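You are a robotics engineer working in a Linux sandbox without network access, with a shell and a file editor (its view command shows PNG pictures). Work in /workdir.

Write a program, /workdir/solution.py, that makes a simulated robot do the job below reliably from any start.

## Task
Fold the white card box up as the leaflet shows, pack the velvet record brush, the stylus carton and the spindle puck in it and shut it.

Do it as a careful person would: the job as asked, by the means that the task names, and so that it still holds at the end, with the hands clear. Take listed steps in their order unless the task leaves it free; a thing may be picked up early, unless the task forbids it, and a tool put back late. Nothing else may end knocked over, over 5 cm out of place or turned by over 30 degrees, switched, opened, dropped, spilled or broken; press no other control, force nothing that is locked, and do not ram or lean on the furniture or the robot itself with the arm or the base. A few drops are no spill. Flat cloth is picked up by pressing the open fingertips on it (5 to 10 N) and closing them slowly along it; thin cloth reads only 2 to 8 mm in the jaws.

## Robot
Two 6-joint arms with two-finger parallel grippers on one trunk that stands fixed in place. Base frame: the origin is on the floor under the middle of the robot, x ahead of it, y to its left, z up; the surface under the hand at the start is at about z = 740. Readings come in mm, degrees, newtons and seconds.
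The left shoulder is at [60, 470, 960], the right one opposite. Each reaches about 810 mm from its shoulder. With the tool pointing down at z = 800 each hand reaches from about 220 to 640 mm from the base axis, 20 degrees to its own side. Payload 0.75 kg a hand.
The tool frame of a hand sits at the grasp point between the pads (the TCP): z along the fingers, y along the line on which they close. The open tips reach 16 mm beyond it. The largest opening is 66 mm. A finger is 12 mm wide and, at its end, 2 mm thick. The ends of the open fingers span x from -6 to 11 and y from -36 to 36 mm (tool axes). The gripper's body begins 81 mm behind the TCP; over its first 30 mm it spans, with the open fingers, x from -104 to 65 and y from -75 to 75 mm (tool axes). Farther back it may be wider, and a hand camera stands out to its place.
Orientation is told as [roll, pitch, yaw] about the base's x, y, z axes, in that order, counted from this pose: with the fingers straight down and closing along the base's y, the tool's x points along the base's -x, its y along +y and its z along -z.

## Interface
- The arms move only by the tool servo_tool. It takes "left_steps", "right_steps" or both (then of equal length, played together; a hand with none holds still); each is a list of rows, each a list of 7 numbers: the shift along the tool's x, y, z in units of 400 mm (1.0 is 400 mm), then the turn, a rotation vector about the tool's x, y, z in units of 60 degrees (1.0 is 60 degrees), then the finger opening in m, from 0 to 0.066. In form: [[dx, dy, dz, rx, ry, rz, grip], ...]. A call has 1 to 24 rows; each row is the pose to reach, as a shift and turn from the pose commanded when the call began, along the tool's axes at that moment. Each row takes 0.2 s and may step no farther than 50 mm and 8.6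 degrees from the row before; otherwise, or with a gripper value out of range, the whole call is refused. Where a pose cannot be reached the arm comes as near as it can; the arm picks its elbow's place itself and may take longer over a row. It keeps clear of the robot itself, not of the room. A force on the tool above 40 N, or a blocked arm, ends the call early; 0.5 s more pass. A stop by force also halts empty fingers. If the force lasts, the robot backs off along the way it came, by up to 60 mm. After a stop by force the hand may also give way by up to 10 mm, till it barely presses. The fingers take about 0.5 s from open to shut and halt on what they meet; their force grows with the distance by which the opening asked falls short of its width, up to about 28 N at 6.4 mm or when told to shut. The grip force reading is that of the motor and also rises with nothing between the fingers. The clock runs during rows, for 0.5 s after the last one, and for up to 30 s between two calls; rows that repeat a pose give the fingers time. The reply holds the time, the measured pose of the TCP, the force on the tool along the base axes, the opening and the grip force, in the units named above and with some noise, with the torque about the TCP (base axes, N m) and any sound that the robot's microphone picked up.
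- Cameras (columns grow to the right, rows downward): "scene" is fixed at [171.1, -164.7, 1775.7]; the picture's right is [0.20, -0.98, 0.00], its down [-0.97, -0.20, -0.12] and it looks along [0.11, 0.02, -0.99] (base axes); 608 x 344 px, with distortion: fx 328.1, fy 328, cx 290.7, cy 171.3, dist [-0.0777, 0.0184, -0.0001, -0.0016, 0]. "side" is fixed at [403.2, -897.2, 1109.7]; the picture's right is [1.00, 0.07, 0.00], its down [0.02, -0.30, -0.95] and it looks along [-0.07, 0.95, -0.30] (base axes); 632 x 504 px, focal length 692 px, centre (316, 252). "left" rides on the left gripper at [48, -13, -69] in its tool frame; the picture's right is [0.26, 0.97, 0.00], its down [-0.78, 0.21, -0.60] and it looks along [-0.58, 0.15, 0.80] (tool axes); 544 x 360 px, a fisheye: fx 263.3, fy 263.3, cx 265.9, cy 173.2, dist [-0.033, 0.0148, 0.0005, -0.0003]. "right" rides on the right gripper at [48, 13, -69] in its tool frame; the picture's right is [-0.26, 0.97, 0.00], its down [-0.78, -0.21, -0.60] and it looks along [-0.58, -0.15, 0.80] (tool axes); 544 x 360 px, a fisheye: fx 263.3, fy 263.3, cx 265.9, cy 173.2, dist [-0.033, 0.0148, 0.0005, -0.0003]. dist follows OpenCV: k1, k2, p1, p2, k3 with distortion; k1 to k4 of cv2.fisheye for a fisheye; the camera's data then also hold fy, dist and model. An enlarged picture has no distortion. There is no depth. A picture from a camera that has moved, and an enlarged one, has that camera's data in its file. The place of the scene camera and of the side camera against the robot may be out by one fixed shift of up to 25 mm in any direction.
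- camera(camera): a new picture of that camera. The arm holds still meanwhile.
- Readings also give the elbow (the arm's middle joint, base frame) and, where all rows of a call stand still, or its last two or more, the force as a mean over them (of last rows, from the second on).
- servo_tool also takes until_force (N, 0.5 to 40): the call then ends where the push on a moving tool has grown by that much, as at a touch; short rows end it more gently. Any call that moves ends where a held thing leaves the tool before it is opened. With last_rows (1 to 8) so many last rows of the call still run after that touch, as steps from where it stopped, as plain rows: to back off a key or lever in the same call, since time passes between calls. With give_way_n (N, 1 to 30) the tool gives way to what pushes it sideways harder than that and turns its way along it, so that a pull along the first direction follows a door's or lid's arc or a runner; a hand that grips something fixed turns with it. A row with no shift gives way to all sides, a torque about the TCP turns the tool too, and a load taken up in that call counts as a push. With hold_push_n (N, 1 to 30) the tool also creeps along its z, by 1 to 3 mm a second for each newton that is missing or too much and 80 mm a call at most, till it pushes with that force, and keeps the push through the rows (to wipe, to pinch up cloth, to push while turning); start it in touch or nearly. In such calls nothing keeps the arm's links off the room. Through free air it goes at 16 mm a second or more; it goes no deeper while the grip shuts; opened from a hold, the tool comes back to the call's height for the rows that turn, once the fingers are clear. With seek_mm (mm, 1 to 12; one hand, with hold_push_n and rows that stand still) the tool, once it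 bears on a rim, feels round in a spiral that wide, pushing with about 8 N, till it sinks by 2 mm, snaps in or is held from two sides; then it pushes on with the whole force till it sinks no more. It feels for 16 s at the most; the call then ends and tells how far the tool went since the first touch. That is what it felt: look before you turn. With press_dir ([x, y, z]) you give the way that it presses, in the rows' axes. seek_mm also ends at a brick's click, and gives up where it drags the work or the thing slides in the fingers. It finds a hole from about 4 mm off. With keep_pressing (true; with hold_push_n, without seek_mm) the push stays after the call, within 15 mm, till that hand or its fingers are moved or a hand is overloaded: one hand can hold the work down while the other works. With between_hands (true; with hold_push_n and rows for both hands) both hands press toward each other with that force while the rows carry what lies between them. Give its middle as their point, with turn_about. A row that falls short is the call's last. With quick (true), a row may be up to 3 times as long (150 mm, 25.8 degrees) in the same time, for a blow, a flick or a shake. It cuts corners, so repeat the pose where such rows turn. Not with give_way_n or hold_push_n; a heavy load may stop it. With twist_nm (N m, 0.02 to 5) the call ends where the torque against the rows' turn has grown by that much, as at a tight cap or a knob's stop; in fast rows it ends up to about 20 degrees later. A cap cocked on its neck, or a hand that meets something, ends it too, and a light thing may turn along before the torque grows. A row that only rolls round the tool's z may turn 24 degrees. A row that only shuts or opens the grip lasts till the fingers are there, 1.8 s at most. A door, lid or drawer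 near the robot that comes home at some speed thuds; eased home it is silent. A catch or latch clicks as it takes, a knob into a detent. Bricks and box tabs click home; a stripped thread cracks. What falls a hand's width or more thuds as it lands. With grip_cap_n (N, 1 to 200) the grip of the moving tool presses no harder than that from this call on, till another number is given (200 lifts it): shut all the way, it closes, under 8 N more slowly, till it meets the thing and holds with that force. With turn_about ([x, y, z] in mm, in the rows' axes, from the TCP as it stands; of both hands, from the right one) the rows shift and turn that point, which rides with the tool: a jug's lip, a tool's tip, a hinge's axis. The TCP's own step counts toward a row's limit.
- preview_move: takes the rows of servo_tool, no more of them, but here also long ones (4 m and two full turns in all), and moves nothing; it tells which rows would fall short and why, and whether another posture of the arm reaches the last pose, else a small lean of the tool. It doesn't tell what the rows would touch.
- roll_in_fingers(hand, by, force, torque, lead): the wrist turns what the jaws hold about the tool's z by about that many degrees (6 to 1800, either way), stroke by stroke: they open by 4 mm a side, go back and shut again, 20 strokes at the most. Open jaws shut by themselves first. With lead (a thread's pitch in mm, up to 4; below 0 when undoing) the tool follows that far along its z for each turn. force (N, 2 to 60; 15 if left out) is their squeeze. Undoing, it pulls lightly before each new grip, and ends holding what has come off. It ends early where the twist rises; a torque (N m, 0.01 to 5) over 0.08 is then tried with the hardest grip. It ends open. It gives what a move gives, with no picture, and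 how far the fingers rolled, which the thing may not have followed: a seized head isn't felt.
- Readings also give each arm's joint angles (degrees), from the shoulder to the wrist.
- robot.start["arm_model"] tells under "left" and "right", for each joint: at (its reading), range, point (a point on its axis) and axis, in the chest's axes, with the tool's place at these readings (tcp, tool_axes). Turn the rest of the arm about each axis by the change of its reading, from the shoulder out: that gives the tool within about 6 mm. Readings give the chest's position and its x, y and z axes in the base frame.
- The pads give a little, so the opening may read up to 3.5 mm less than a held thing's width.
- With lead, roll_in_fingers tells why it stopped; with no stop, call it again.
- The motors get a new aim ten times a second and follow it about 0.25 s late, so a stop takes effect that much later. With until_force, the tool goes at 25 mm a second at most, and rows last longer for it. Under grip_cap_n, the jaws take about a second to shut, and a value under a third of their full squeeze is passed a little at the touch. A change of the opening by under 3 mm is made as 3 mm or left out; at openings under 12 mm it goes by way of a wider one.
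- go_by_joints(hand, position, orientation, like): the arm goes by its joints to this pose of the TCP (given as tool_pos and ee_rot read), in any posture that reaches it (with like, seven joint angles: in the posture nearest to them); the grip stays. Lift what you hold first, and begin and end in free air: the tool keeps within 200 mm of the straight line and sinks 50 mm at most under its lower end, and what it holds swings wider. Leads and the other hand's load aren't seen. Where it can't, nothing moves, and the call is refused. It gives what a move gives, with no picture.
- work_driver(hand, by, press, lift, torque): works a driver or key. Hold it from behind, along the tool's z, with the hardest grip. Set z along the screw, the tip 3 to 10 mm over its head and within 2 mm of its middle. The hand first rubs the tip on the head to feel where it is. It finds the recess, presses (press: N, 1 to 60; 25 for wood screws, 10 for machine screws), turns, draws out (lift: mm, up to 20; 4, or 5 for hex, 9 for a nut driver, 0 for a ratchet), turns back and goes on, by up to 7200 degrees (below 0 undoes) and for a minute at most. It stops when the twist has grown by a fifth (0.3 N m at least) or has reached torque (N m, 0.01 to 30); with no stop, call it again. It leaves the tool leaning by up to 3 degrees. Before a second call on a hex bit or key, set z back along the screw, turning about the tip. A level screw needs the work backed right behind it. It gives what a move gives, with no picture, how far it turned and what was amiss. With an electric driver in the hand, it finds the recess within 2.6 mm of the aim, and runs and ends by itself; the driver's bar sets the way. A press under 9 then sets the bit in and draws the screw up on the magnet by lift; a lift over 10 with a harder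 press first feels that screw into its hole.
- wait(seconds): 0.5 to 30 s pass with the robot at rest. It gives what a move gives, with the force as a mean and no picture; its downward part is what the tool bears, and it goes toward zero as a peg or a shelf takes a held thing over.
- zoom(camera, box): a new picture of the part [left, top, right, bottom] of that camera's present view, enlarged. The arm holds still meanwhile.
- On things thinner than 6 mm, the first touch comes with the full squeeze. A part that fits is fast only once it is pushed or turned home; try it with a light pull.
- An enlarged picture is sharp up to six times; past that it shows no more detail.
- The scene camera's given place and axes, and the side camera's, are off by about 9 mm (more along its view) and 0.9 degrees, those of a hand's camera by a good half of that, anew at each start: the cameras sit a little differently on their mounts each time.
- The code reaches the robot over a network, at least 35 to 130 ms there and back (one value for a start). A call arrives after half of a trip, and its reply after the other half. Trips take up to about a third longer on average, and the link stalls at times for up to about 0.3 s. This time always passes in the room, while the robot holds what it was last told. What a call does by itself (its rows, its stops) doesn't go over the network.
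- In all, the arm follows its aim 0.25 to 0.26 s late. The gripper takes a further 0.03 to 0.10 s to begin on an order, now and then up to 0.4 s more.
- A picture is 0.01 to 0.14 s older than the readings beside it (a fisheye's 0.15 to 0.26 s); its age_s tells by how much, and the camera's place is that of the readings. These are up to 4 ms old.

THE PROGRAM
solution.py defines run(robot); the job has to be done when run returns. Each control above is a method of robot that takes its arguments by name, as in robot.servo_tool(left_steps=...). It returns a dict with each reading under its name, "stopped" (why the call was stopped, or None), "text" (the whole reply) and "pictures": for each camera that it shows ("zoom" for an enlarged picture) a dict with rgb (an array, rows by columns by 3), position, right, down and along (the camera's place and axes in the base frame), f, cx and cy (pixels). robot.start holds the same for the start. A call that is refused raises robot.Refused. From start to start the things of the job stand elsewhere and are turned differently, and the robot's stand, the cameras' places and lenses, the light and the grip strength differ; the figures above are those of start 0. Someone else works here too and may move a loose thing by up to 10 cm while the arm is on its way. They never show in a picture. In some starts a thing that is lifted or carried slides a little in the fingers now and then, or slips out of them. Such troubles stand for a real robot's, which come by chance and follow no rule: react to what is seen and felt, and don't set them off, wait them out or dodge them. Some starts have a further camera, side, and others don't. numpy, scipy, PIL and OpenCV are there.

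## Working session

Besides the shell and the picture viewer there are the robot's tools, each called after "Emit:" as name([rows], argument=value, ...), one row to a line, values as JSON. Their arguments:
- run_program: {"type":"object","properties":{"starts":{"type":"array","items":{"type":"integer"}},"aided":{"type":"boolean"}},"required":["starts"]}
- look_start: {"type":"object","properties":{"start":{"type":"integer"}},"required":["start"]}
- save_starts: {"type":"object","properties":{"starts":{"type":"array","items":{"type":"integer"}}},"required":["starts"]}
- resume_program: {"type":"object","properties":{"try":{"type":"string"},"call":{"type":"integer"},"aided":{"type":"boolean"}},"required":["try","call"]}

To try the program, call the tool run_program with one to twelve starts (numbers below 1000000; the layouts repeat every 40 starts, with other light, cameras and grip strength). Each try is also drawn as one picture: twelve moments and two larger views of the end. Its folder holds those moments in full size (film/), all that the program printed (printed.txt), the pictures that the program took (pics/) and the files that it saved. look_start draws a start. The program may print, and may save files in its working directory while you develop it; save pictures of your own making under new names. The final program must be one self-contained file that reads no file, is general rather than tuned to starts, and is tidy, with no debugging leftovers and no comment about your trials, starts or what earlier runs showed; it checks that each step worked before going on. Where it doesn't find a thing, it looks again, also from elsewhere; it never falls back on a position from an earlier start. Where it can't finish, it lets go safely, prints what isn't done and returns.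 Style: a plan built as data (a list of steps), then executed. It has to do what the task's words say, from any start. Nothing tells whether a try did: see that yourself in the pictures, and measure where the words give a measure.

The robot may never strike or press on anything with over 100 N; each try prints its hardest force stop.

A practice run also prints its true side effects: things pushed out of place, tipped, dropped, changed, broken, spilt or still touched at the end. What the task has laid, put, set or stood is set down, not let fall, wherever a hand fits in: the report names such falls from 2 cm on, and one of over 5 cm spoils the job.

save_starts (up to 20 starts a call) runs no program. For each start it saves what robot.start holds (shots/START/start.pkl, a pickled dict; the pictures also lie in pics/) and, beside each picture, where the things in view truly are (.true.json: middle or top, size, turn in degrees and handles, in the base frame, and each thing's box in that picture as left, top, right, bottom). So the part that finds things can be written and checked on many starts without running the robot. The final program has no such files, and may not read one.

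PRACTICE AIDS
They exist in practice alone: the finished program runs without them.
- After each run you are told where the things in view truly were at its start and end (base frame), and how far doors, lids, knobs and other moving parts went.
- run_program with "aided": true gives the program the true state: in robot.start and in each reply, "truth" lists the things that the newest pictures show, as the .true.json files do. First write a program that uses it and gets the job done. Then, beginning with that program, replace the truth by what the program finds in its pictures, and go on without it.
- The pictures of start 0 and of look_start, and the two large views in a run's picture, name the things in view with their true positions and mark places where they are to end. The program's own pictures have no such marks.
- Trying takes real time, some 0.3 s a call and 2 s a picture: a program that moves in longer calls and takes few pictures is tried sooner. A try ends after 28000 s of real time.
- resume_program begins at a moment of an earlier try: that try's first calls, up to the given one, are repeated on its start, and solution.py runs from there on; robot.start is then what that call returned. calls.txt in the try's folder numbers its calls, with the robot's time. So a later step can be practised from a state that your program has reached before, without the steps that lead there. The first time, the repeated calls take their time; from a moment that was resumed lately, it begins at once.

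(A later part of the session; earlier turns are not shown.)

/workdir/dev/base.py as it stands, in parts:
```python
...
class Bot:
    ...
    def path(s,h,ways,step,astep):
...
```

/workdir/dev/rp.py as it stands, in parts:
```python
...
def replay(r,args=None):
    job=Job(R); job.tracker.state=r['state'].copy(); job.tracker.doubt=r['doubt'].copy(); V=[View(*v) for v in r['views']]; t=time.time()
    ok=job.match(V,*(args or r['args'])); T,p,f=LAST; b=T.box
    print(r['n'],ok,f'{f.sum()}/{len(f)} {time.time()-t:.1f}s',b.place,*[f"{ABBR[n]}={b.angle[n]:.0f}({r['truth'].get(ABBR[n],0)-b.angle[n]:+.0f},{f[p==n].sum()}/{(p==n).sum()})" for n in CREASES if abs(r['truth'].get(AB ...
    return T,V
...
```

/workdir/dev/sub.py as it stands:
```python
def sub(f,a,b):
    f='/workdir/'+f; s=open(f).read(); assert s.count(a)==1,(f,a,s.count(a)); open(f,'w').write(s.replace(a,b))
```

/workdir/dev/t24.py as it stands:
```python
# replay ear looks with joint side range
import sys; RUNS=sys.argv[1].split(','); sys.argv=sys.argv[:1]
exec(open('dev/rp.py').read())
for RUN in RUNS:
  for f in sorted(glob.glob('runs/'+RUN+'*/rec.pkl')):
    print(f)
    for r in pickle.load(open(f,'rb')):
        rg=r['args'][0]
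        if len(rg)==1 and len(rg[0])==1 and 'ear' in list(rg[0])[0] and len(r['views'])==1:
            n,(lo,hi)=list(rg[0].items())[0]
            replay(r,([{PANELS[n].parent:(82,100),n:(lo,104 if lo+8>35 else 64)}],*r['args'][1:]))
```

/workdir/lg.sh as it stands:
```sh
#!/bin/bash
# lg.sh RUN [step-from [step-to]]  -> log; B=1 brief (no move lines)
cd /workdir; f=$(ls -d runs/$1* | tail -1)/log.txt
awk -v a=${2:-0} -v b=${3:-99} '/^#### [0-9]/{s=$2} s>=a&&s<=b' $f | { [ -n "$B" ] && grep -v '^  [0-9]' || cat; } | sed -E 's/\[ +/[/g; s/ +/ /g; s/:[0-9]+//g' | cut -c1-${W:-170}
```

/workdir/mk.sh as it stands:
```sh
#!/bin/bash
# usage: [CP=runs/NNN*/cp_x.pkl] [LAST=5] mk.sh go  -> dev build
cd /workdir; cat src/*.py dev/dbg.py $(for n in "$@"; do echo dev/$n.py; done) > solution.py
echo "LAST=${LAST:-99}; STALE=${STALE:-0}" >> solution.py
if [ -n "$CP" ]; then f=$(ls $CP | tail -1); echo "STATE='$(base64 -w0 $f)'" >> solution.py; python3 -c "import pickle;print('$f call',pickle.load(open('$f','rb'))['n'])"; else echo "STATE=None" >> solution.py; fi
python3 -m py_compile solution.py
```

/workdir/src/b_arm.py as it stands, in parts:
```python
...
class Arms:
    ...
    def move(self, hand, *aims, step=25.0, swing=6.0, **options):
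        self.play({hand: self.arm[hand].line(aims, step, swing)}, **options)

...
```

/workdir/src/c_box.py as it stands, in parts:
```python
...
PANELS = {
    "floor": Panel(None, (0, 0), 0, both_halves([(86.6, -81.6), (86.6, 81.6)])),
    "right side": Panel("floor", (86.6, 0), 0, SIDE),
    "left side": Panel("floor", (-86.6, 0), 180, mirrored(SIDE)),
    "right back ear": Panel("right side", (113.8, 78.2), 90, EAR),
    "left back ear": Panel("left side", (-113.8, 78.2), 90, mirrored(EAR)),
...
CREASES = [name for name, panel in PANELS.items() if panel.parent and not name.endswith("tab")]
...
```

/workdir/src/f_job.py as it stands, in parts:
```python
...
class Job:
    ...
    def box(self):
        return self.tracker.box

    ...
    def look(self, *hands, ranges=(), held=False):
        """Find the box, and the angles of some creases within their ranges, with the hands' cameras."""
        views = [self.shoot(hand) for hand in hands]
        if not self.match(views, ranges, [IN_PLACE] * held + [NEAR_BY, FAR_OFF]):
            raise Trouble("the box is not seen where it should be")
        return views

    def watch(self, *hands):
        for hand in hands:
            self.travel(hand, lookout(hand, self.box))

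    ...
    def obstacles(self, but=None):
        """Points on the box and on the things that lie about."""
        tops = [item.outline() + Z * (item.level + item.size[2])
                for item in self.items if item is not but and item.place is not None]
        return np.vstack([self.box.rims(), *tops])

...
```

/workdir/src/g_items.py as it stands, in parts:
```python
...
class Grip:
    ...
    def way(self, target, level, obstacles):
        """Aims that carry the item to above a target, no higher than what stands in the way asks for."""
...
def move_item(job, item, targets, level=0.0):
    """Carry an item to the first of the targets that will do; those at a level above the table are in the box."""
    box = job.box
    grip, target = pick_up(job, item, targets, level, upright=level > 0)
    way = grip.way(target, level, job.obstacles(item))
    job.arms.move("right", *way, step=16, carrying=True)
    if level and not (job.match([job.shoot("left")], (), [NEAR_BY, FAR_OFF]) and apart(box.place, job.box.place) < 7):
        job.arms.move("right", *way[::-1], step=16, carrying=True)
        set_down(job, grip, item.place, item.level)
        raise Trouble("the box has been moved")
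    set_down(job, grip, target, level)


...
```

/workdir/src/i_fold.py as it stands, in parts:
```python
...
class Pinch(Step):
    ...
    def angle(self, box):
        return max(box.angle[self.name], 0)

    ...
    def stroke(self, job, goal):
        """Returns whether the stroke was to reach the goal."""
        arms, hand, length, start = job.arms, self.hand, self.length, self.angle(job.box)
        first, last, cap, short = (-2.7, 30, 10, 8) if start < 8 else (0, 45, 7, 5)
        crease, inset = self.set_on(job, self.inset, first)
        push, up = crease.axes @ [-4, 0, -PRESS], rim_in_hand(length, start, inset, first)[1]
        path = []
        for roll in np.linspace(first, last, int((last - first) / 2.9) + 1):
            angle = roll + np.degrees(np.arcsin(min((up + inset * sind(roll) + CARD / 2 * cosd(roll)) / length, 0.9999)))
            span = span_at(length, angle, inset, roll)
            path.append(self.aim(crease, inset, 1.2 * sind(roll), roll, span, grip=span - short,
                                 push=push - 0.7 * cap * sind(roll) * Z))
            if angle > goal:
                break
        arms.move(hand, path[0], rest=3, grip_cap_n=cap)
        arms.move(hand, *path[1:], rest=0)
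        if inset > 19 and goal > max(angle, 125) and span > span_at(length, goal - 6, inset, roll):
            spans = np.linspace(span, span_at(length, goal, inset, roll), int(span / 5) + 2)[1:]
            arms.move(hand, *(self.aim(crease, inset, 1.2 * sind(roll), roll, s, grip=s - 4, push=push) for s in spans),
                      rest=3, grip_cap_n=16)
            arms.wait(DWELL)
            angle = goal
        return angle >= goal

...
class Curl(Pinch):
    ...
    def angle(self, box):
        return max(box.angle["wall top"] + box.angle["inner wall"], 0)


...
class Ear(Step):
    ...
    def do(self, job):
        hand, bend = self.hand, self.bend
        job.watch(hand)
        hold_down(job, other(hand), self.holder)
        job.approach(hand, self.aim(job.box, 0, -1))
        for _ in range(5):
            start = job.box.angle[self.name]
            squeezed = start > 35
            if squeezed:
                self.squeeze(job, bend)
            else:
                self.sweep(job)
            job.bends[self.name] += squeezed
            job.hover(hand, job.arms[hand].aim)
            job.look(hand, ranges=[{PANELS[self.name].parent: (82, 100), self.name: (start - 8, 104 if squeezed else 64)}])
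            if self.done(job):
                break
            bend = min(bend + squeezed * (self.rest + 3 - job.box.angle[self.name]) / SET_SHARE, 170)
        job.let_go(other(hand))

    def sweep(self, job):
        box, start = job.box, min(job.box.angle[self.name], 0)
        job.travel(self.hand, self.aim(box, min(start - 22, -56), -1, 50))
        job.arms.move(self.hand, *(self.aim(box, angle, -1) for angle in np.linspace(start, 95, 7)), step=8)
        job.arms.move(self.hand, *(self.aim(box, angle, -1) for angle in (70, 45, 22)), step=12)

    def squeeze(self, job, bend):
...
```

View /workdir/pics/a.png

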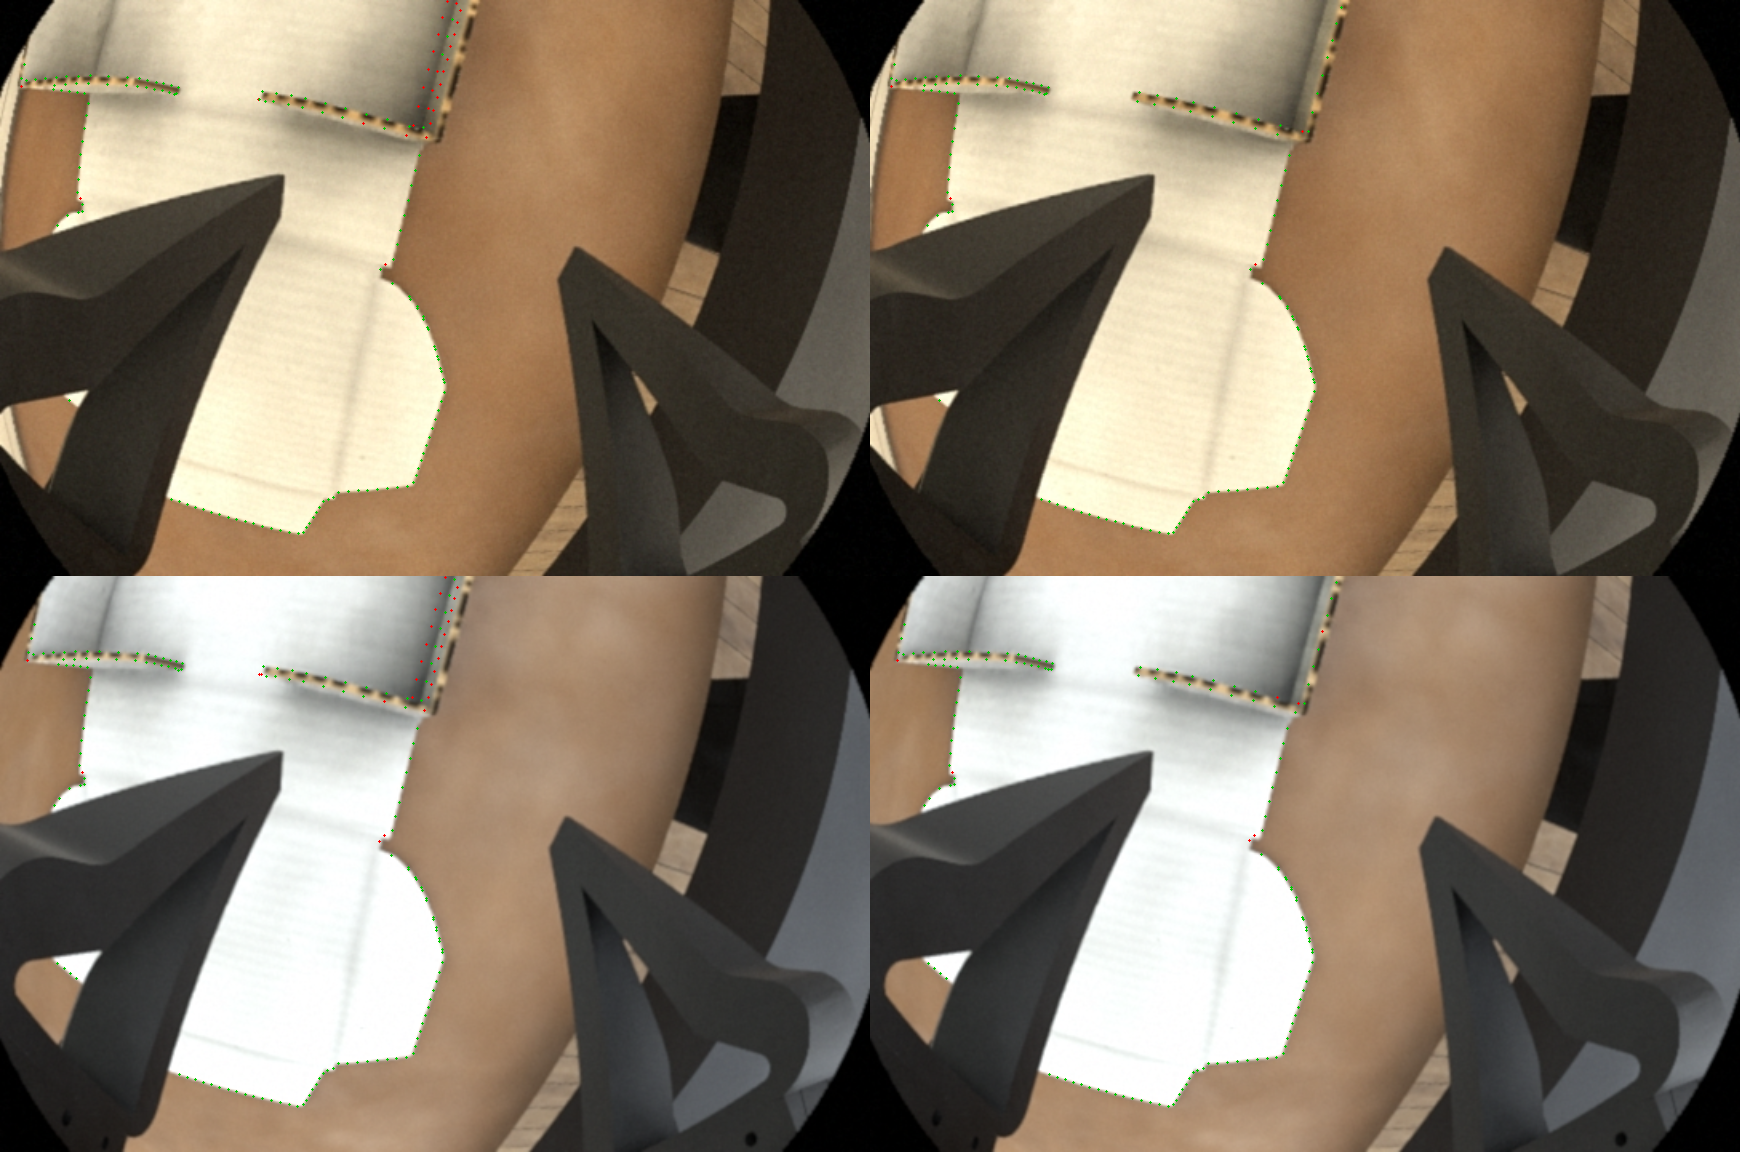

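```bash
cd /workdir && python3 - <<'E'
import sys; sys.path.insert(0,'dev')
from sub import sub
sub('src/i_fold.py','''ranges=[{PANELS[self.name].parent: (82, 100), self.name: (start - 8, 104 if squeezed else 64)}])''','''ranges=[{self.name: (start - 8, 104 if squeezed else 64)}])''')
E
sed -i 's/{PANELS\[n\].parent:(82,100),n:/{n:/' dev/t24.py; python3 dev/t24.py 086_start52,086_start19 2>&1 | cut -c1-150
```

```text
runs/086_start52/rec.pkl
277 True 88/115 0.5s [408.73  -2.94   0.4 ] RS=91(-2,0/4) LS=97(-1,0/8)
284 True 130/149 0.4s [408.18  -2.33   0.47] LS=97(-1,0/9)
300 True 80/97 0.4s [409.16  -3.29   0.29] LS=96(-5,1/13) LFE=-24(+70,0/1)
316 True 130/134 0.5s [406.83  -2.6    0.57] LFE=84(-39,0/0)
323 True 171/173 0.5s [406.43  -2.62   0.66] LFE=84(-39,0/0)
339 True 150/150 0.5s [406.77  -2.82   0.8 ] LFE=84(-39,0/0)
346 True 154/155 0.4s [407.53  -3.02   0.69] LFE=84(-39,0/0)
runs/086_start19/rec.pkl
281 True 84/106 0.5s [412.74   1.37   1.33] LS=97(-1,0/8)
288 True 96/118 0.4s [412.67   1.5    1.39] LS=98(-1,0/8)
304 True 86/106 0.4s [412.4    1.11   1.49] LS=96(-5,0/10) LFE=40(+5,7/14)
311 True 96/114 0.4s [412.77   1.33   1.53] LS=96(-4,12/24)
327 True 125/135 0.5s [411.74   0.26   1.56]
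334 True 185/191 0.5s [410.03  -0.23   1.79]
350 True 145/147 0.5s [411.79   0.53   2.21]
357 True 141/143 0.4s [412.01   0.62   2.07]
```

```bash
cd /workdir && python3 - <<'E'
import sys; sys.path.insert(0,'dev')
from sub import sub
sub('src/i_fold.py','''            job.look(hand, ranges=[{self.name: (start - 8, 104 if squeezed else 64)}])
''','''            leant = job.box.angle[side]
            job.look(hand, ranges=[{side: (min(leant, 90) - 3, leant + 1), self.name: (start - 8, 104 if squeezed else 64)}])
''')
sub('src/i_fold.py','''        hand, bend = self.hand, self.bend
        job.watch(hand)''','''        hand, bend, side = self.hand, self.bend, PANELS[self.name].parent
        job.watch(hand)''')
sub('dev/t24.py','''            replay(r,([{n:''','''            S=PANELS[n].parent; a=r['state'][33+CREASES.index(S)]
            replay(r,([{S:(min(a,90)-3,a+1),n:''')
E
python3 dev/t24.py 086,085 2>&1 | cut -c1-150 | grep -v "^[0-9]* True [0-9/]* [0-9.]*s \[[-0-9. ]*\]$"
```

```text
runs/086_start10/rec.pkl
runs/086_start16/rec.pkl
382 True 139/148 0.5s [413.56   2.69   0.58] LS=85(+4,0/8)
runs/086_start18/rec.pkl
359 True 164/173 0.6s [401.98   9.51   1.16] RS=84(+5,7/8)
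382 True 139/149 0.5s [403.32   9.26   1.24] LS=86(+4,0/8)
runs/086_start19/rec.pkl
281 True 83/104 0.5s [412.3    1.45   1.47] LS=97(-1,0/8)
288 True 96/118 0.4s [412.59   1.46   1.41] LS=98(-1,0/8)
runs/086_start41/rec.pkl
runs/086_start44/rec.pkl
runs/086_start49/rec.pkl
runs/086_start52/rec.pkl
277 True 90/107 0.6s [408.33  -2.83   0.54] LS=97(-1,0/8)
284 True 130/149 0.5s [407.86  -2.41   0.55] LS=97(-1,0/9)
316 True 131/134 0.6s [406.87  -2.58   0.58] LFE=84(-39,0/0)
323 True 170/172 0.5s [406.44  -2.63   0.67] RS=84(+5,8/8) LFE=84(-39,0/0)
339 True 150/150 0.8s [406.86  -2.84   0.82] LFE=84(-39,0/0)
346 True 154/155 0.5s [407.65  -3.06   0.72] LFE=84(-39,0/0)
runs/085_start10/rec.pkl
245 True 86/104 0.7s [413.24   3.24   1.61] LS=96(+0,0/8) RBE=-1(-44,0/0)
252 True 106/124 0.6s [413.14   3.05   1.27] LS=96(-0,0/8) RBE=-1(-44,0/0)
268 True 96/100 0.8s [413.18   3.4    1.4 ] RBE=-1(-44,0/0)
275 True 91/100 0.5s [413.67   3.87   1.42] RBE=-1(-44,0/0)
291 False 113/133 1.6s [412.86   2.53   1.71] RBE=45(-90,0/17)
318 False 172/194 1.6s [411.51   1.55   1.68] RBE=47(+47,0/19)
runs/085_start13/rec.pkl
346 True 171/181 0.5s [408.14  11.98   0.58] RS=84(+5,9/9)
369 False 138/152 1.3s [410.14  11.62   0.69] LS=84(+6,0/10)
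runs/085_start14/rec.pkl
runs/085_start15/rec.pkl
266 True 99/107 0.7s [414.23   0.52   1.66] RBE=-19(-26,0/0)
274 True 103/131 0.6s [414.72   0.65   1.53] RS=96(-9,9/27) RBE=-19(-26,0/0) RFE=87(+3,11/19)
291 True 104/107 0.6s [413.71   1.41   1.57] RBE=-19(-25,0/0)
298 True 93/99 0.4s [413.72   2.03   2.16] RBE=-19(-25,0/0)
314 False 105/127 1.5s [411.89   2.79   1.77] RBE=62(-108,0/16)
341 True 158/167 0.5s [411.06   2.21   1.91] RS=83(+8,8/8)
runs/085_start16/rec.pkl
runs/085_start8/rec.pkl
```

```bash
cd /workdir && python3 - <<'E'
import sys; sys.path.insert(0,'dev')
from sub import sub
sub('src/i_fold.py','''            squeezed = start > 35
            if squeezed:
                self.squeeze(job, bend)
            else:
                self.sweep(job)
''','''            squeezed = start > 35
            if squeezed:
                self.squeeze(job, bend)
                moved = {self.name: (start - 8, 104)}
            else:
                self.sweep(job)
                moved = {side: (min(job.box.angle[side], 90) - 3, job.box.angle[side] + 1), self.name: (start - 8, 64)}
''')
sub('src/i_fold.py','''            leant = job.box.angle[side]
            job.look(hand, ranges=[{side: (min(leant, 90) - 3, leant + 1), self.name: (start - 8, 104 if squeezed else 64)}])
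''','''            job.look(hand, ranges=[moved])
''')
E
./lg.sh 086_start10 10 10 | cut -c1-170 | head -60; ./lg.sh 086_start19 16 18 | grep -n -B12 -A6 FAIL | cut -c1-170 | head -60
```

```text
#### 10 fold the inner wall call 330 t=730.6
 332 travel<watch l [9.5 310.9 245.1] e [0.9 1. 0.1] F [0 0 -6] o66.0/0.1 
 333 travel<hover r [-5.4 -171.8 95. ] e [-0.4 -0.9 0. ] F [-1 0 -6] o65.8/0.1 
* 335 look<approach r+l ok 359/384 at [412.2 1.8 1.9] d[3.2 3.8 0.9]
 336 travel<press r [-4.2 -139.3 6.5] e [0.8 -1.4 -2.5] F [-1 1 4] o65.8/0.0 
 337 press<set_on r [-4.1 -140.3 2.9] e [0.9 -2.4 -0.1] F [3 4 21] o65.0/0.1 
 338 stroke<do r [-4.2 -141.1 2.5] e [-0.1 -0.7 -0.3] F [-3 -9 22] o52.3/8.9 box=(410,-2,742,1,0)
 339 stroke<do r [-3.9 -141.1 4. ] e [0.2 -0.7 0.5] F [-6 -12 22] o51.2/8.0 WT=6.6 IW=27.6
 340 come_off<do r [-3.3 -139.1 3.6] e [0.8 1.3 0.1] F [7 8 13] o64.7/0.1 box=(410,1,742,1,0) WT=0.1 IW=7.8
 341 come_off<do r [-7.2 -138.4 8.6] e [-3.1 1.9 -2.9] F [9 8 -5] o66.0/0.1 
 342 travel<hover r [-4.5 -172.7 92.7] e [-0.4 0.7 -2.3] F [0 -1 -6] o66.0/0.2 
* 344 look<do l+r ok 355/379 at [411.4 4. 1.5] d[2.4 4. 0.5] WT=3(-3~2.7) IW=4(+4~3.0)
 345 travel<watch l [6.1 310.9 245.5] e [-0.7 0.9 0.5] F [8 -5 1] o66.0/0.1 
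 346 travel<hover r [-4.9 -170.8 92.6] e [0.1 0.1 -2.4] F [-7 -6 0] o66.0/0.1 
 347 travel<press r [-6.8 -137. 7.2] e [-1.8 0.9 -1.8] F [1 0 2] o66.0/0.2 
 348 press<set_on r [-6.4 -138.1 3.2] e [-1.4 -0.2 0.2] F [2 3 26] o65.5/0.0 
 349 stroke<do r [-6.3 -137. 2.6] e [0.2 1.1 -0.4] F [-9 -12 26] o61.6/7.6 
 350 stroke<do r [-5.7 -137.5 3.7] e [0.8 0.6 -0.1] F [-4 -10 23] o54.1/7.7 WT=12.2 IW=30.1
 351 come_off<do r [-5.5 -136.8 3.2] e [1. 1.4 -0.6] F [8 11 11] o65.0/0.1 WT=0.2 IW=9.4
 352 come_off<do r [-4.8 -137.4 10.7] e [1.7 0.7 -1.1] F [8 7 -5] o66.0/0.1 
 353 travel<hover r [-4.4 -170.5 97.5] e [2.1 0.7 2.5] F [4 3 -4] o66.0/0.1 
* 355 look<do l+r ok 361/388 at [411.8 5.4 1.5] d[2.8 4.4 0.5] WT=4(-4~2.7) IW=4(+5~3.0)
 356 travel<watch l [5.1 311.1 246.8] e [-1. 1.2 1.8] F [4 -3 1] o66.0/0.1 
 357 travel<hover r [-5.7 -171.9 95.3] e [-0.7 -1.1 0.3] F [-8 -8 0] o66.0/0.0 
 358 travel<press r [-6.5 -138.5 8.2] e [-1.5 -0.6 -0.8] F [2 2 3] o66.0/0.1 
 359 press<set_on r [-7. -139.3 2.8] e [-2. -1.4 -0.2] F [-2 0 22] o66.0/0.0 
 360 stroke<do r [-6.9 -139.5 2.5] e [0.1 -0.2 -0.3] F [-6 -11 21] o53.8/9.0 
A stroke on the inner wall broke off: the right hand does not reach [408. -134. 744.]
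 361 come_off<do r [-5.2 -136.1 2.4] e [1.8 3.1 -0.4] F [9 9 -4] o66.0/0.0 box=(409,3,742,1,0)
 362 come_off<do r [-5.3 -137. 9.1] e [1.7 2.3 -1.7] F [7 8 -6] o66.0/0.1 
 363 travel<hover r [-5.8 -172.1 93.6] e [1.2 0.1 -1.4] F [-1 -1 -5] o66.0/0.1 
* 365 look<do l+r ok 356/381 at [412.1 6.8 1.5] d[3.1 3.8 0.5] WT=4(-4~2.7) IW=5(+5~3.0)
 366 travel<watch l [5.1 310.9 247.7] e [-1. 0.9 2.7] F [3 -3 -1] o66.0/0.1 
 367 travel<hover r [-5.1 -170.2 95. ] e [-0.1 0.6 0. ] F [-8 -9 0] o66.0/0.0 
 368 travel<press r [-5.8 -138.6 8. ] e [-0.8 -0.7 -1. ] F [2 2 3] o66.0/0.1 
 369 press<set_on r [-5.4 -139.1 2.7] e [-0.4 -1.2 -0.3] F [7 6 22] o66.0/0.0 
 370 stroke<do r [-5.7 -139.4 2.6] e [-0.3 -0.3 -0.1] F [0 -7 20] o54.1/8.7 
A stroke on the inner wall broke off: the right hand does not reach [410. -132. 744.]
 371 come_off<do r [-4.8 -136.7 2.5] e [0.6 2.4 -0.2] F [8 8 -5] o66.0/0.1 
 372 come_off<do r [-5.2 -137.9 10.5] e [0.2 1.2 -0.2] F [7 7 -5] o66.0/0.0 
 373 travel<hover r [-6.2 -172.6 94.1] e [-0.8 -0.5 -0.9] F [-1 0 -5] o66.0/0.0 
* 375 look<do l+r ok 356/383 at [412.1 7.6 1.5] d[3.1 3.6 0.5] WT=4(-4~2.7) IW=5(+5~3.0)
37-* 608 take_stock<spot s ok 369/431 at [400.8 3. -0.8] d[7.8 -10. -0.8]
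38-+ 608 take_stock<spot s brush (array([380., 17., 0.]), np.float64(3.0), array([7., -9., 0.]))
39-+ 608 take_stock<spot s carton (array([602., -191., 0.]), np.float64(0.0), array([6., -14., -2.]))
40-+ 608 take_stock<spot s puck (array([514. , -285.5, 0. ]), np.float64(0.0), array([2. , -11.5, 77. ]))
41-> grip stylus carton 0 0 -16 [602. -191. 0.] -> [370.3 -32.6 89.2] 0.0s
42- 610 travel<hover r [177.7 -190.8 80.4] e [0.7 0.8 -0.2] F [-13 -8 1] o66.0/0.0 
43-+ 611 sight<pick_up r carton (array([602.5, -191. , 0. ]), np.float64(0.0), array([6.5, -14. , -2. ]))
44- 612 travel<pick_up r [201.1 -192.5 23.7] e [-3.2 -1.3 -3.3] F [-7 -4 4] o58.0/0.1 
45- 613 settle<pick_up r [204.5 -190.6 26.4] e [0.2 0.6 -0.6] F [-14 -8 2] o58.0/0.0 
46- 614 pick_up<move_item r [204.7 -190.8 5.1] e [0.3 0.4 0.1] F [-12 -7 3] o58.0/0.1 
47- 615 pick_up<move_item r [206.1 -190.9 4.5] e [1.8 0.3 -0.5] F [-10 -7 1] o37.2/8.6 carton=(596,-179,749,0,0)
48- 617 move_item<do r [-28.6 -34.4 72.6] e [1.5 1.6 1.7] F [-5 -9 1] o37.2/7.3 carton=(365,-27,815,90,1)
49:* 618 move_item<do l FAIL 20/39 at [400.8 3. -0.8] d[7.8 -10. -0.8]
50- 620 move_item<do r [205.1 -190.9 19.8] e [0.8 0.3 1.8] F [-16 -9 2] o37.2/7.3 carton=(595,-179,764,1,0)
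51- 621 set_down<move_item r [206.8 -190. 14.2] e [2.4 1.2 1.2] F [-2 -1 1] o37.2/7.5 carton=(597,-178,759,1,0)
52- 622 set_down<move_item r [208.2 -189.4 8.9] e [3.9 1.9 4.9] F [-1 -2 3] o37.2/7.7 carton=(598,-178,754,1,1)
53- 623 set_down<move_item r [208.3 -189.7 8.8] e [4. 1.6 3.8] F [3 3 1] o48.0/0.0 carton=(598,-178,749,0,0)
54- 624 set_down<move_item r [205.6 -190.8 80.1] e [1.3 0.5 0.1] F [-3 -1 -6] o48.0/0.0 
55- 625 travel<hover r [177. -191.4 79.2] e [-0.5 0.1 -1.3] F [15 10 -2] o66.0/0.0 
```

```bash
cd /workdir && cat src/j_lid.py
```

```text
# ---------------------------------------------------------------- the back wall and the lid

LID_RANGES = [{"back wall": (0, 93), "lid": (0, 99)}]
LID_OPEN, LID_DOWN = [{"back wall": (24, 60), "lid": (6, 57)}], [{"back wall": (78, 93), "lid": (66, 99)}]


def hook(box):
    """The right hand hooked over the front wall's top, where it keeps the box from sliding or tipping."""
    return Aim(box.frame(0, -76, WALL_TOP), box.frame.axes @ Rx(48) @ DOWN, 14, 1)


def unhook(job):
    axes = job.box.frame.axes
    job.let_go("right", shifts=(axes @ [0, -10, 8], axes @ [0, -55, 20]))


def lid_point(box, wall, lid, radius, x=0.0):
    """Where a finger's end lies on the lid's outside, at some radius from its crease."""
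    return box.folded({"back wall": wall, "lid": lid}).panel("lid")(radius, -x, -CARD / 2) + 1.2 * box.frame.axes[:, 1]


def behind_lid(box, wall, lid, radius, lean=48, span=0.0):
    """The left hand behind the lid: under its far end as long as that lies flatter than the finger's back."""
    face, length = 115 - lean, PANELS["lid"].length
    point = lid_point(box, wall, lid, radius)
    if wall + lid < face:
        point = lid_point(box, wall, lid, length) - (length - radius) * box.frame.axes @ [0, cosd(face), sind(face)]
    return Aim(np.maximum(point, [-np.inf, -np.inf, TABLE + 4]), box.frame.axes @ Rx(-lean) @ DOWN, span, -1)


class BackWall(Step):
    """Bend the back wall and the lid up from behind. Let go, they sink half way back and leave the box open."""

    title = "fold the back wall and the lid up"
    station = MAIN_STATION
    ranges = LID_RANGES
    RISE = [(6, 24, 129), (13, 32, 130), (20, 42, 132), (26, 52, 135), (24, 54, 70)]    # wall, lid, finger's radius
    PUSH = [(wall, max(68 - wall, 0), -6) for wall in (8, 18, 30, 42, 55, 68, 82, 98)]

    def poses(self, box):
        aims = [behind_lid(box, 0, 0, 154).moved(45 * Y), behind_lid(box, *self.PUSH[-1])]
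        return [("left", aim) for aim in aims] + [("right", hook(box))] + Shut().poses(box)

    def done(self, job):
        return job.box.angle["back wall"] > 28

    def do(self, job):
        arms = job.arms
        job.watch("left")
        hold_down(job, "right", hook, 12, flat=False)
        job.look("left")
        if job.box.angle["back wall"] + job.box.angle["lid"] < 9:
            self.lift_end(job)
            job.watch("left")
            job.look("left", ranges=[{"back wall": (0, 9), "lid": (0, 27)}])
        box = job.box
        back = box.frame.axes[:, 1]
        under = behind_lid(box, box.angle["back wall"], box.angle["lid"], 127)
        job.travel("left", under.moved(55 * back))
        rise = [stage for stage in self.RISE if sum(stage[:2]) > min(box.angle["back wall"] + box.angle["lid"], 75)]
        push = [behind_lid(box, *stage) for stage in self.PUSH]
        arms.move("left", under, *(behind_lid(box, *stage) for stage in rise), push[0].moved(9 * back), step=12)
        arms.move("left", *push, step=6, rest=10)
        arms.move("left", *push[:2:-1], push[3].moved(110 * back + 10 * Z), step=12)
        unhook(job)
        job.watch(*HANDS)
        job.look(*HANDS, ranges=LID_OPEN)

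    @staticmethod
    def lift_end(job):
        arms, box = job.arms, job.box
        back, under = box.frame.axes[:, 1], behind_lid(box, 0, 0, 154)
        job.travel("left", under.moved(45 * back))
        arms.settle("left")
        arms.move("left", under.moved(2 * back), step=6)
        arms.move("left", *(behind_lid(box, 0, lid, 154) for lid in (5, 10, 20, 30, 42)), behind_lid(box, 6, 48, 154), step=8)
        arms.move("left", *(behind_lid(box, 0, lid, 154) for lid in (42, 30, 20)),
                  behind_lid(box, 0, 20, 154).moved(25 * back), step=10)


@dataclass
class Pack(Step):
    index: int
    station = MAIN_STATION

    @property
    def title(self):
        return f"pack the {make_items()[self.index].name}"

    def poses(self, box):
        return Shut().poses(box)

    def done(self, job):
        item = job.items[self.index]
        return item.place is not None and self.clearance(job, item.place) > 1

    def clearance(self, job, place):
        """How far the item, at a place, keeps inside the walls and the flap's way, and off what has been packed."""
        item = job.items[self.index]
        inside = ([85, 72] - abs(job.box.frame.local(item.outline(place))[:, :2])).min()
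        return min([inside] + [item.gap(packed, place) for packed in job.items[:self.index]])

    def do(self, job):
        item = job.items[self.index]
        job.watch(*HANDS)
        job.look(*HANDS)
        box = job.box
        shifts = sorted(product(range(-18, 19, 6), (0, -4, 4, 12, 24, 48, 72)), key=np.linalg.norm)
        targets = [(*box.frame(*np.add(item.berth[:2], shift), 0)[:2], box.place[2] + item.berth[2]) for shift in shifts]
        try:
            move_item(job, item, [target for target in targets if self.clearance(job, target) > 6], CARD)
        except NoGrip:
            if item.level:
                drag(job, item, targets[0])
            else:
                park(job, item, [box.place])


class Shut(Step):
    """The left hand brings the lid over, the right one bends the flap in behind the front wall."""

    title = "shut the lid"
    station = MAIN_STATION
    ranges = LID_RANGES
    TUCK = [(22, 70, 2), (22, 85, 3), (22, 100, 3.5), (21, 112, 4), (17, 110, 4), (13.5, 106, 4)]   # gape, flap, push

    @staticmethod
    def on_flap(box, gape, flap, push=0.0):
        point = box.folded({"back wall": 90, "lid": 90 - gape, "flap": flap}).panel("flap")(30, 0, -CARD / 2)
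        axes = box.frame.axes
        return Aim(point - 1.2 * axes[:, 1], axes @ Rx(35) @ DOWN, finger=1,
                   push=push * axes @ [0, sind(flap - gape), -cosd(flap - gape)])

    @staticmethod
    def flush(box):
        """One finger on the front wall's top, the other on the lid."""
        return Aim(box.frame(0, -78, WALL_TOP), box.frame.axes @ DOWN, 20, -1)

    def poses(self, box):
        left = [behind_lid(box, wall, lid, 48, 42, 60) for wall, lid in ((41, 28), (90, 63))]
        right = [hook(box), self.on_flap(box, 22, 55), self.flush(box), Aim(box.frame(0, 0, 70), DOWN, 30)]
        return [("left", aim) for aim in left] + [("right", aim) for aim in right]

    def done(self, job):
        return job.box.gape < 5 and job.box.angle["back wall"] > 82

    def do(self, job):
        job.watch(*HANDS)
        job.look(*HANDS)
        if job.box.gape > 14:
            self.bring_over(job)
            self.tuck(job)
            job.watch(*HANDS)
            job.look(*HANDS, ranges=LID_DOWN)
        if 2.5 < job.box.gape <= 14:
            job.press("right", self.flush(job.box), 10, flat=False)
            job.let_go("right")
            job.watch("right")
            job.look(*HANDS, ranges=LID_DOWN)

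    @staticmethod
    def bring_over(job):
        arms = job.arms
        hold_down(job, "right", hook, 12, flat=False)
        job.look("left")
        box = job.box

        def behind(wall, lid, radius=48):
            return replace(behind_lid(box, wall, lid, radius, 42, 60), point=lid_point(box, wall, lid, radius))

        touch = behind(box.angle["back wall"], box.angle["lid"], 30)
        job.travel("left", touch.moved(box.frame.axes @ [0, 110, 10]))
        arms.move("left", touch, step=12)
        stages = [(wall, max(lid, box.angle["lid"] + 5), radius)
                  for wall, lid, radius in ((60, 28, 31), (75, 32, 33), (89, 40, 36), (90, 48, 43), (90, 55, 48))]
        arms.move("left", *(behind(*stage) for stage in stages), step=6)
        unhook(job)
        arms.move("left", behind(90, 63), step=4)
        job.tracker.expect("back wall", 89, 3)
        job.tracker.expect("lid", 63, 5)
        job.watch("right")
        job.look("right", ranges=[{"lid": (45, 80)}])

    def tuck(self, job):
        arms, box = job.arms, job.box
        tip = arms["left"].now(arms["left"].aim).point
        radius, x = box.panel("lid").local(tip)[0] + 1, box.frame.local(tip)[0]
        y, z = box.frame.local(lid_point(box, 90, 69, radius))[1:]
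        span = np.hypot(83.3 - y, z - 42)

        def on_lid(gape, ahead=0.0, down=2.0, play=0.0):
            """One finger on the lid, the other behind the back wall."""
            point = lid_point(box, 90, 90 - gape, radius, x)
            lean = np.degrees(np.arccos(min((83.3 + play - box.frame.local(point)[1]) / span, 1)))
            return Aim(point, box.frame.axes @ Rx(-lean) @ DOWN, span, -1, push=box.frame.axes @ [0, -ahead, -down])

        arms.move("left", on_lid(21), step=3, swing=2)
        job.look("right", ranges=[{"lid": (55, 82)}])
        box = job.box
        back = box.frame.axes[:, 1]
        touch = self.on_flap(box, box.gape, box.angle["flap"])
        job.travel("right", touch.moved(-25 * back + 5 * Z))
        arms.settle("right")
        arms.move("right", touch, step=5)
        for gape, flap, push in self.TUCK:
            arms.move_both({"left": [on_lid(gape, push, 2 + 0.6 * push)], "right": [self.on_flap(box, gape, flap, push)]}, 4, rest=2)
        off = self.on_flap(box, *self.TUCK[-1][:2]).moved(-14 * back + 2 * Z)
        arms.move_both({"left": [on_lid(12, 1, 5)], "right": [off]}, 4, rest=2)
        arms.move("right", off.moved(-30 * back + 30 * Z))
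        for gape, down in ((8, 6), (6, 6)):
            arms.move("left", on_lid(gape, 1, down, 1.5), step=4, swing=2)
        arms.move("left", arms["left"].aim.moved(6 * Z + 2 * back, push=np.zeros(3)), step=2)
        arms.move("left", arms["left"].aim.moved(60 * Z + 30 * back), step=10)
```

```bash
cd /workdir && ./lg.sh 086_start10 10 11 | cut -c1-170 | sed -n 44,90p; for s in 16 18 19 41 44; do ./lg.sh 086_start$s 10 10 | grep -c "stroke<do"; done
```

```text
 376 travel<watch r [-8.7 -270.2 150. ] e [0.3 -0.3 -0. ] F [9 5 -3] o66.0/0.1 
 378 travel<hover l [-1.5 39.4 119.1] e [-1.5 -0.6 -0.9] F [-5 5 2] o66.0/0.0 
* 380 look<approach l+r ok 361/386 at [412.3 8. 1.5] d[3.3 4. 0.5] WT=4(-4~2.8) IW=5(+5~3.1)
 381 travel<press l [-1.8 40.6 8.3] e [-1.8 0.6 -0.7] F [-5 5 5] o0.0/25.0 
 382 press<hold_down l [-1.6 40.6 2.8] e [-1.6 0.6 -0.2] F [4 1 28] o0.0/24.3 
* 383 look<do r ok 202/237 at [412.5 7.8 1.5] d[2.5 3.8 0.5] WT=4(-4~3.0) IW=5(+5~3.3)
 384 travel<lift r [-0.3 -207. 3.2] e [-0.3 0. 0.2] F [-7 -2 5] o0.0/26.4 
 386 lift<do r [2. -137.3 5.7] e [2. -1.9 -0.6] F [-4 -8 5] o0.0/25.9 FW=22.9 WT=10.5 IW=28.0
 387 lift<do r [0.9 -85.4 43.7] e [0.9 -4.7 -2.9] F [-8 -9 2] o0.0/25.7 FW=89.9 WT=2.0 IW=14.5
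 388 lift<do r [0.1 -166.7 32.4] e [0.1 1.2 -1.6] F [7 5 -8] o0.0/25.6 FW=45.0
 390 travel<hover r [-75.1 -90.5 170.7] e [-0.1 -0.5 0.7] F [2 2 -5] o66.0/0.0 
* 391 look<lift r ok 213/270 at [413.7 7.7 1.5] d[3.7 3.7 0.5] FW=44(+1~1.2) WT=9(-7~3.0) IW=10(+5~2.9)
 393 travel<roll_over r [-0.2 -160.5 28.5] e [-0.2 0.7 -2. ] F [-6 -4 3] o0.0/24.2 
 394 roll_over<do r [2.1 -84.8 44.9] e [2.1 -4.1 -1.6] F [-9 -10 3] o0.0/24.9 FW=90.5 RFE=90.0
 395 roll_over<do r [2.2 -81.4 67.2] e [2.2 -0.3 -1.5] F [12 8 -2] o50.2/0.2 RS=88.0 RFE=97.5 WT=6.2 LFE=97.5 IW=18.1
 396 roll_over<do r [2.5 -69.6 55.8] e [2.5 -4.3 7.6] F [-11 -17 21] o26.3/0.1 RFE=99.3 WT=75.4 IW=25.7
 397 roll_over<do r [0.8 -50.3 26. ] e [0.8 0.9 1.7] F [-1 -2 5] o34.6/0.1 RS=90.0 LS=90.1 RFE=89.6 WT=97.5 LFE=90.3 IW=40.9
 398 squeeze_home<do r [2.5 -61.5 20.8] e [2.5 0.5 6.8] F [-12 -16 9] o22.6/13.4 WT=96.4 IW=61.6
 399 squeeze_home<do r [2.2 -83.8 22.9] e [2.2 -0.5 7.9] F [7 8 0] o21.3/28.8 WT=91.3 IW=68.5
 400 squeeze_home<do r [2.4 -83. 22.6] e [2.4 0.3 7.6] F [3 0 6] o9.1/32.4 WT=68.7 IW=111.3
!! heard click, click
 401 squeeze_home<do r [2.9 -83.9 22.7] e [2.9 -0.6 7.7] F [-13 -17 11] o9.1/33.1 WT=80.6 IW=99.9
 402 squeeze_home<do r [-0.1 -89. 13.7] e [-0.1 1. -1.3] F [10 12 -4] o30.4/0.1 FW=89.5 IW=98.8
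 403 squeeze_home<do r [-0.3 -89.5 95.3] e [-0.3 0.5 0.3] F [-1 -1 -6] o30.4/0.1 
 404 let_go<do l [-1.1 40.1 26.3] e [1.9 -0.9 -1.6] F [5 -5 -6] o0.0/24.5 
 406 travel<watch l [3.7 311. 245.4] e [-0.9 1. 0.4] F [9 -6 2] o66.0/0.1 
 408 travel<watch r [-11.3 -267.9 149.1] e [-0.3 1.9 -0.9] F [8 6 -1] o66.0/0.0 
* 410 look<do l+r ok 465/521 at [413.2 7.7 1.8] d[3.2 3.7 0.8]
4
4
4
4
4
```

```bash
cd /workdir && python3 - <<'E'
import sys; sys.path.insert(0,'dev')
from sub import sub
sub('src/i_fold.py','(-2.7, 30, 10, 8) if start < 8 else','(-2.7, 30, 10, 8) if start < 10 else')
sub('src/g_items.py','''    way = grip.way(target, level, job.obstacles(item))
    job.arms.move("right", *way, step=16, carrying=True)
''','''    way = grip.way(target, level, job.obstacles(item))
    if level:
        job.watch("left")
    job.arms.move("right", *way, step=16, carrying=True)
''')
E
./mk.sh go; cp -r src bak/src_087
```

```text
(no output)
```

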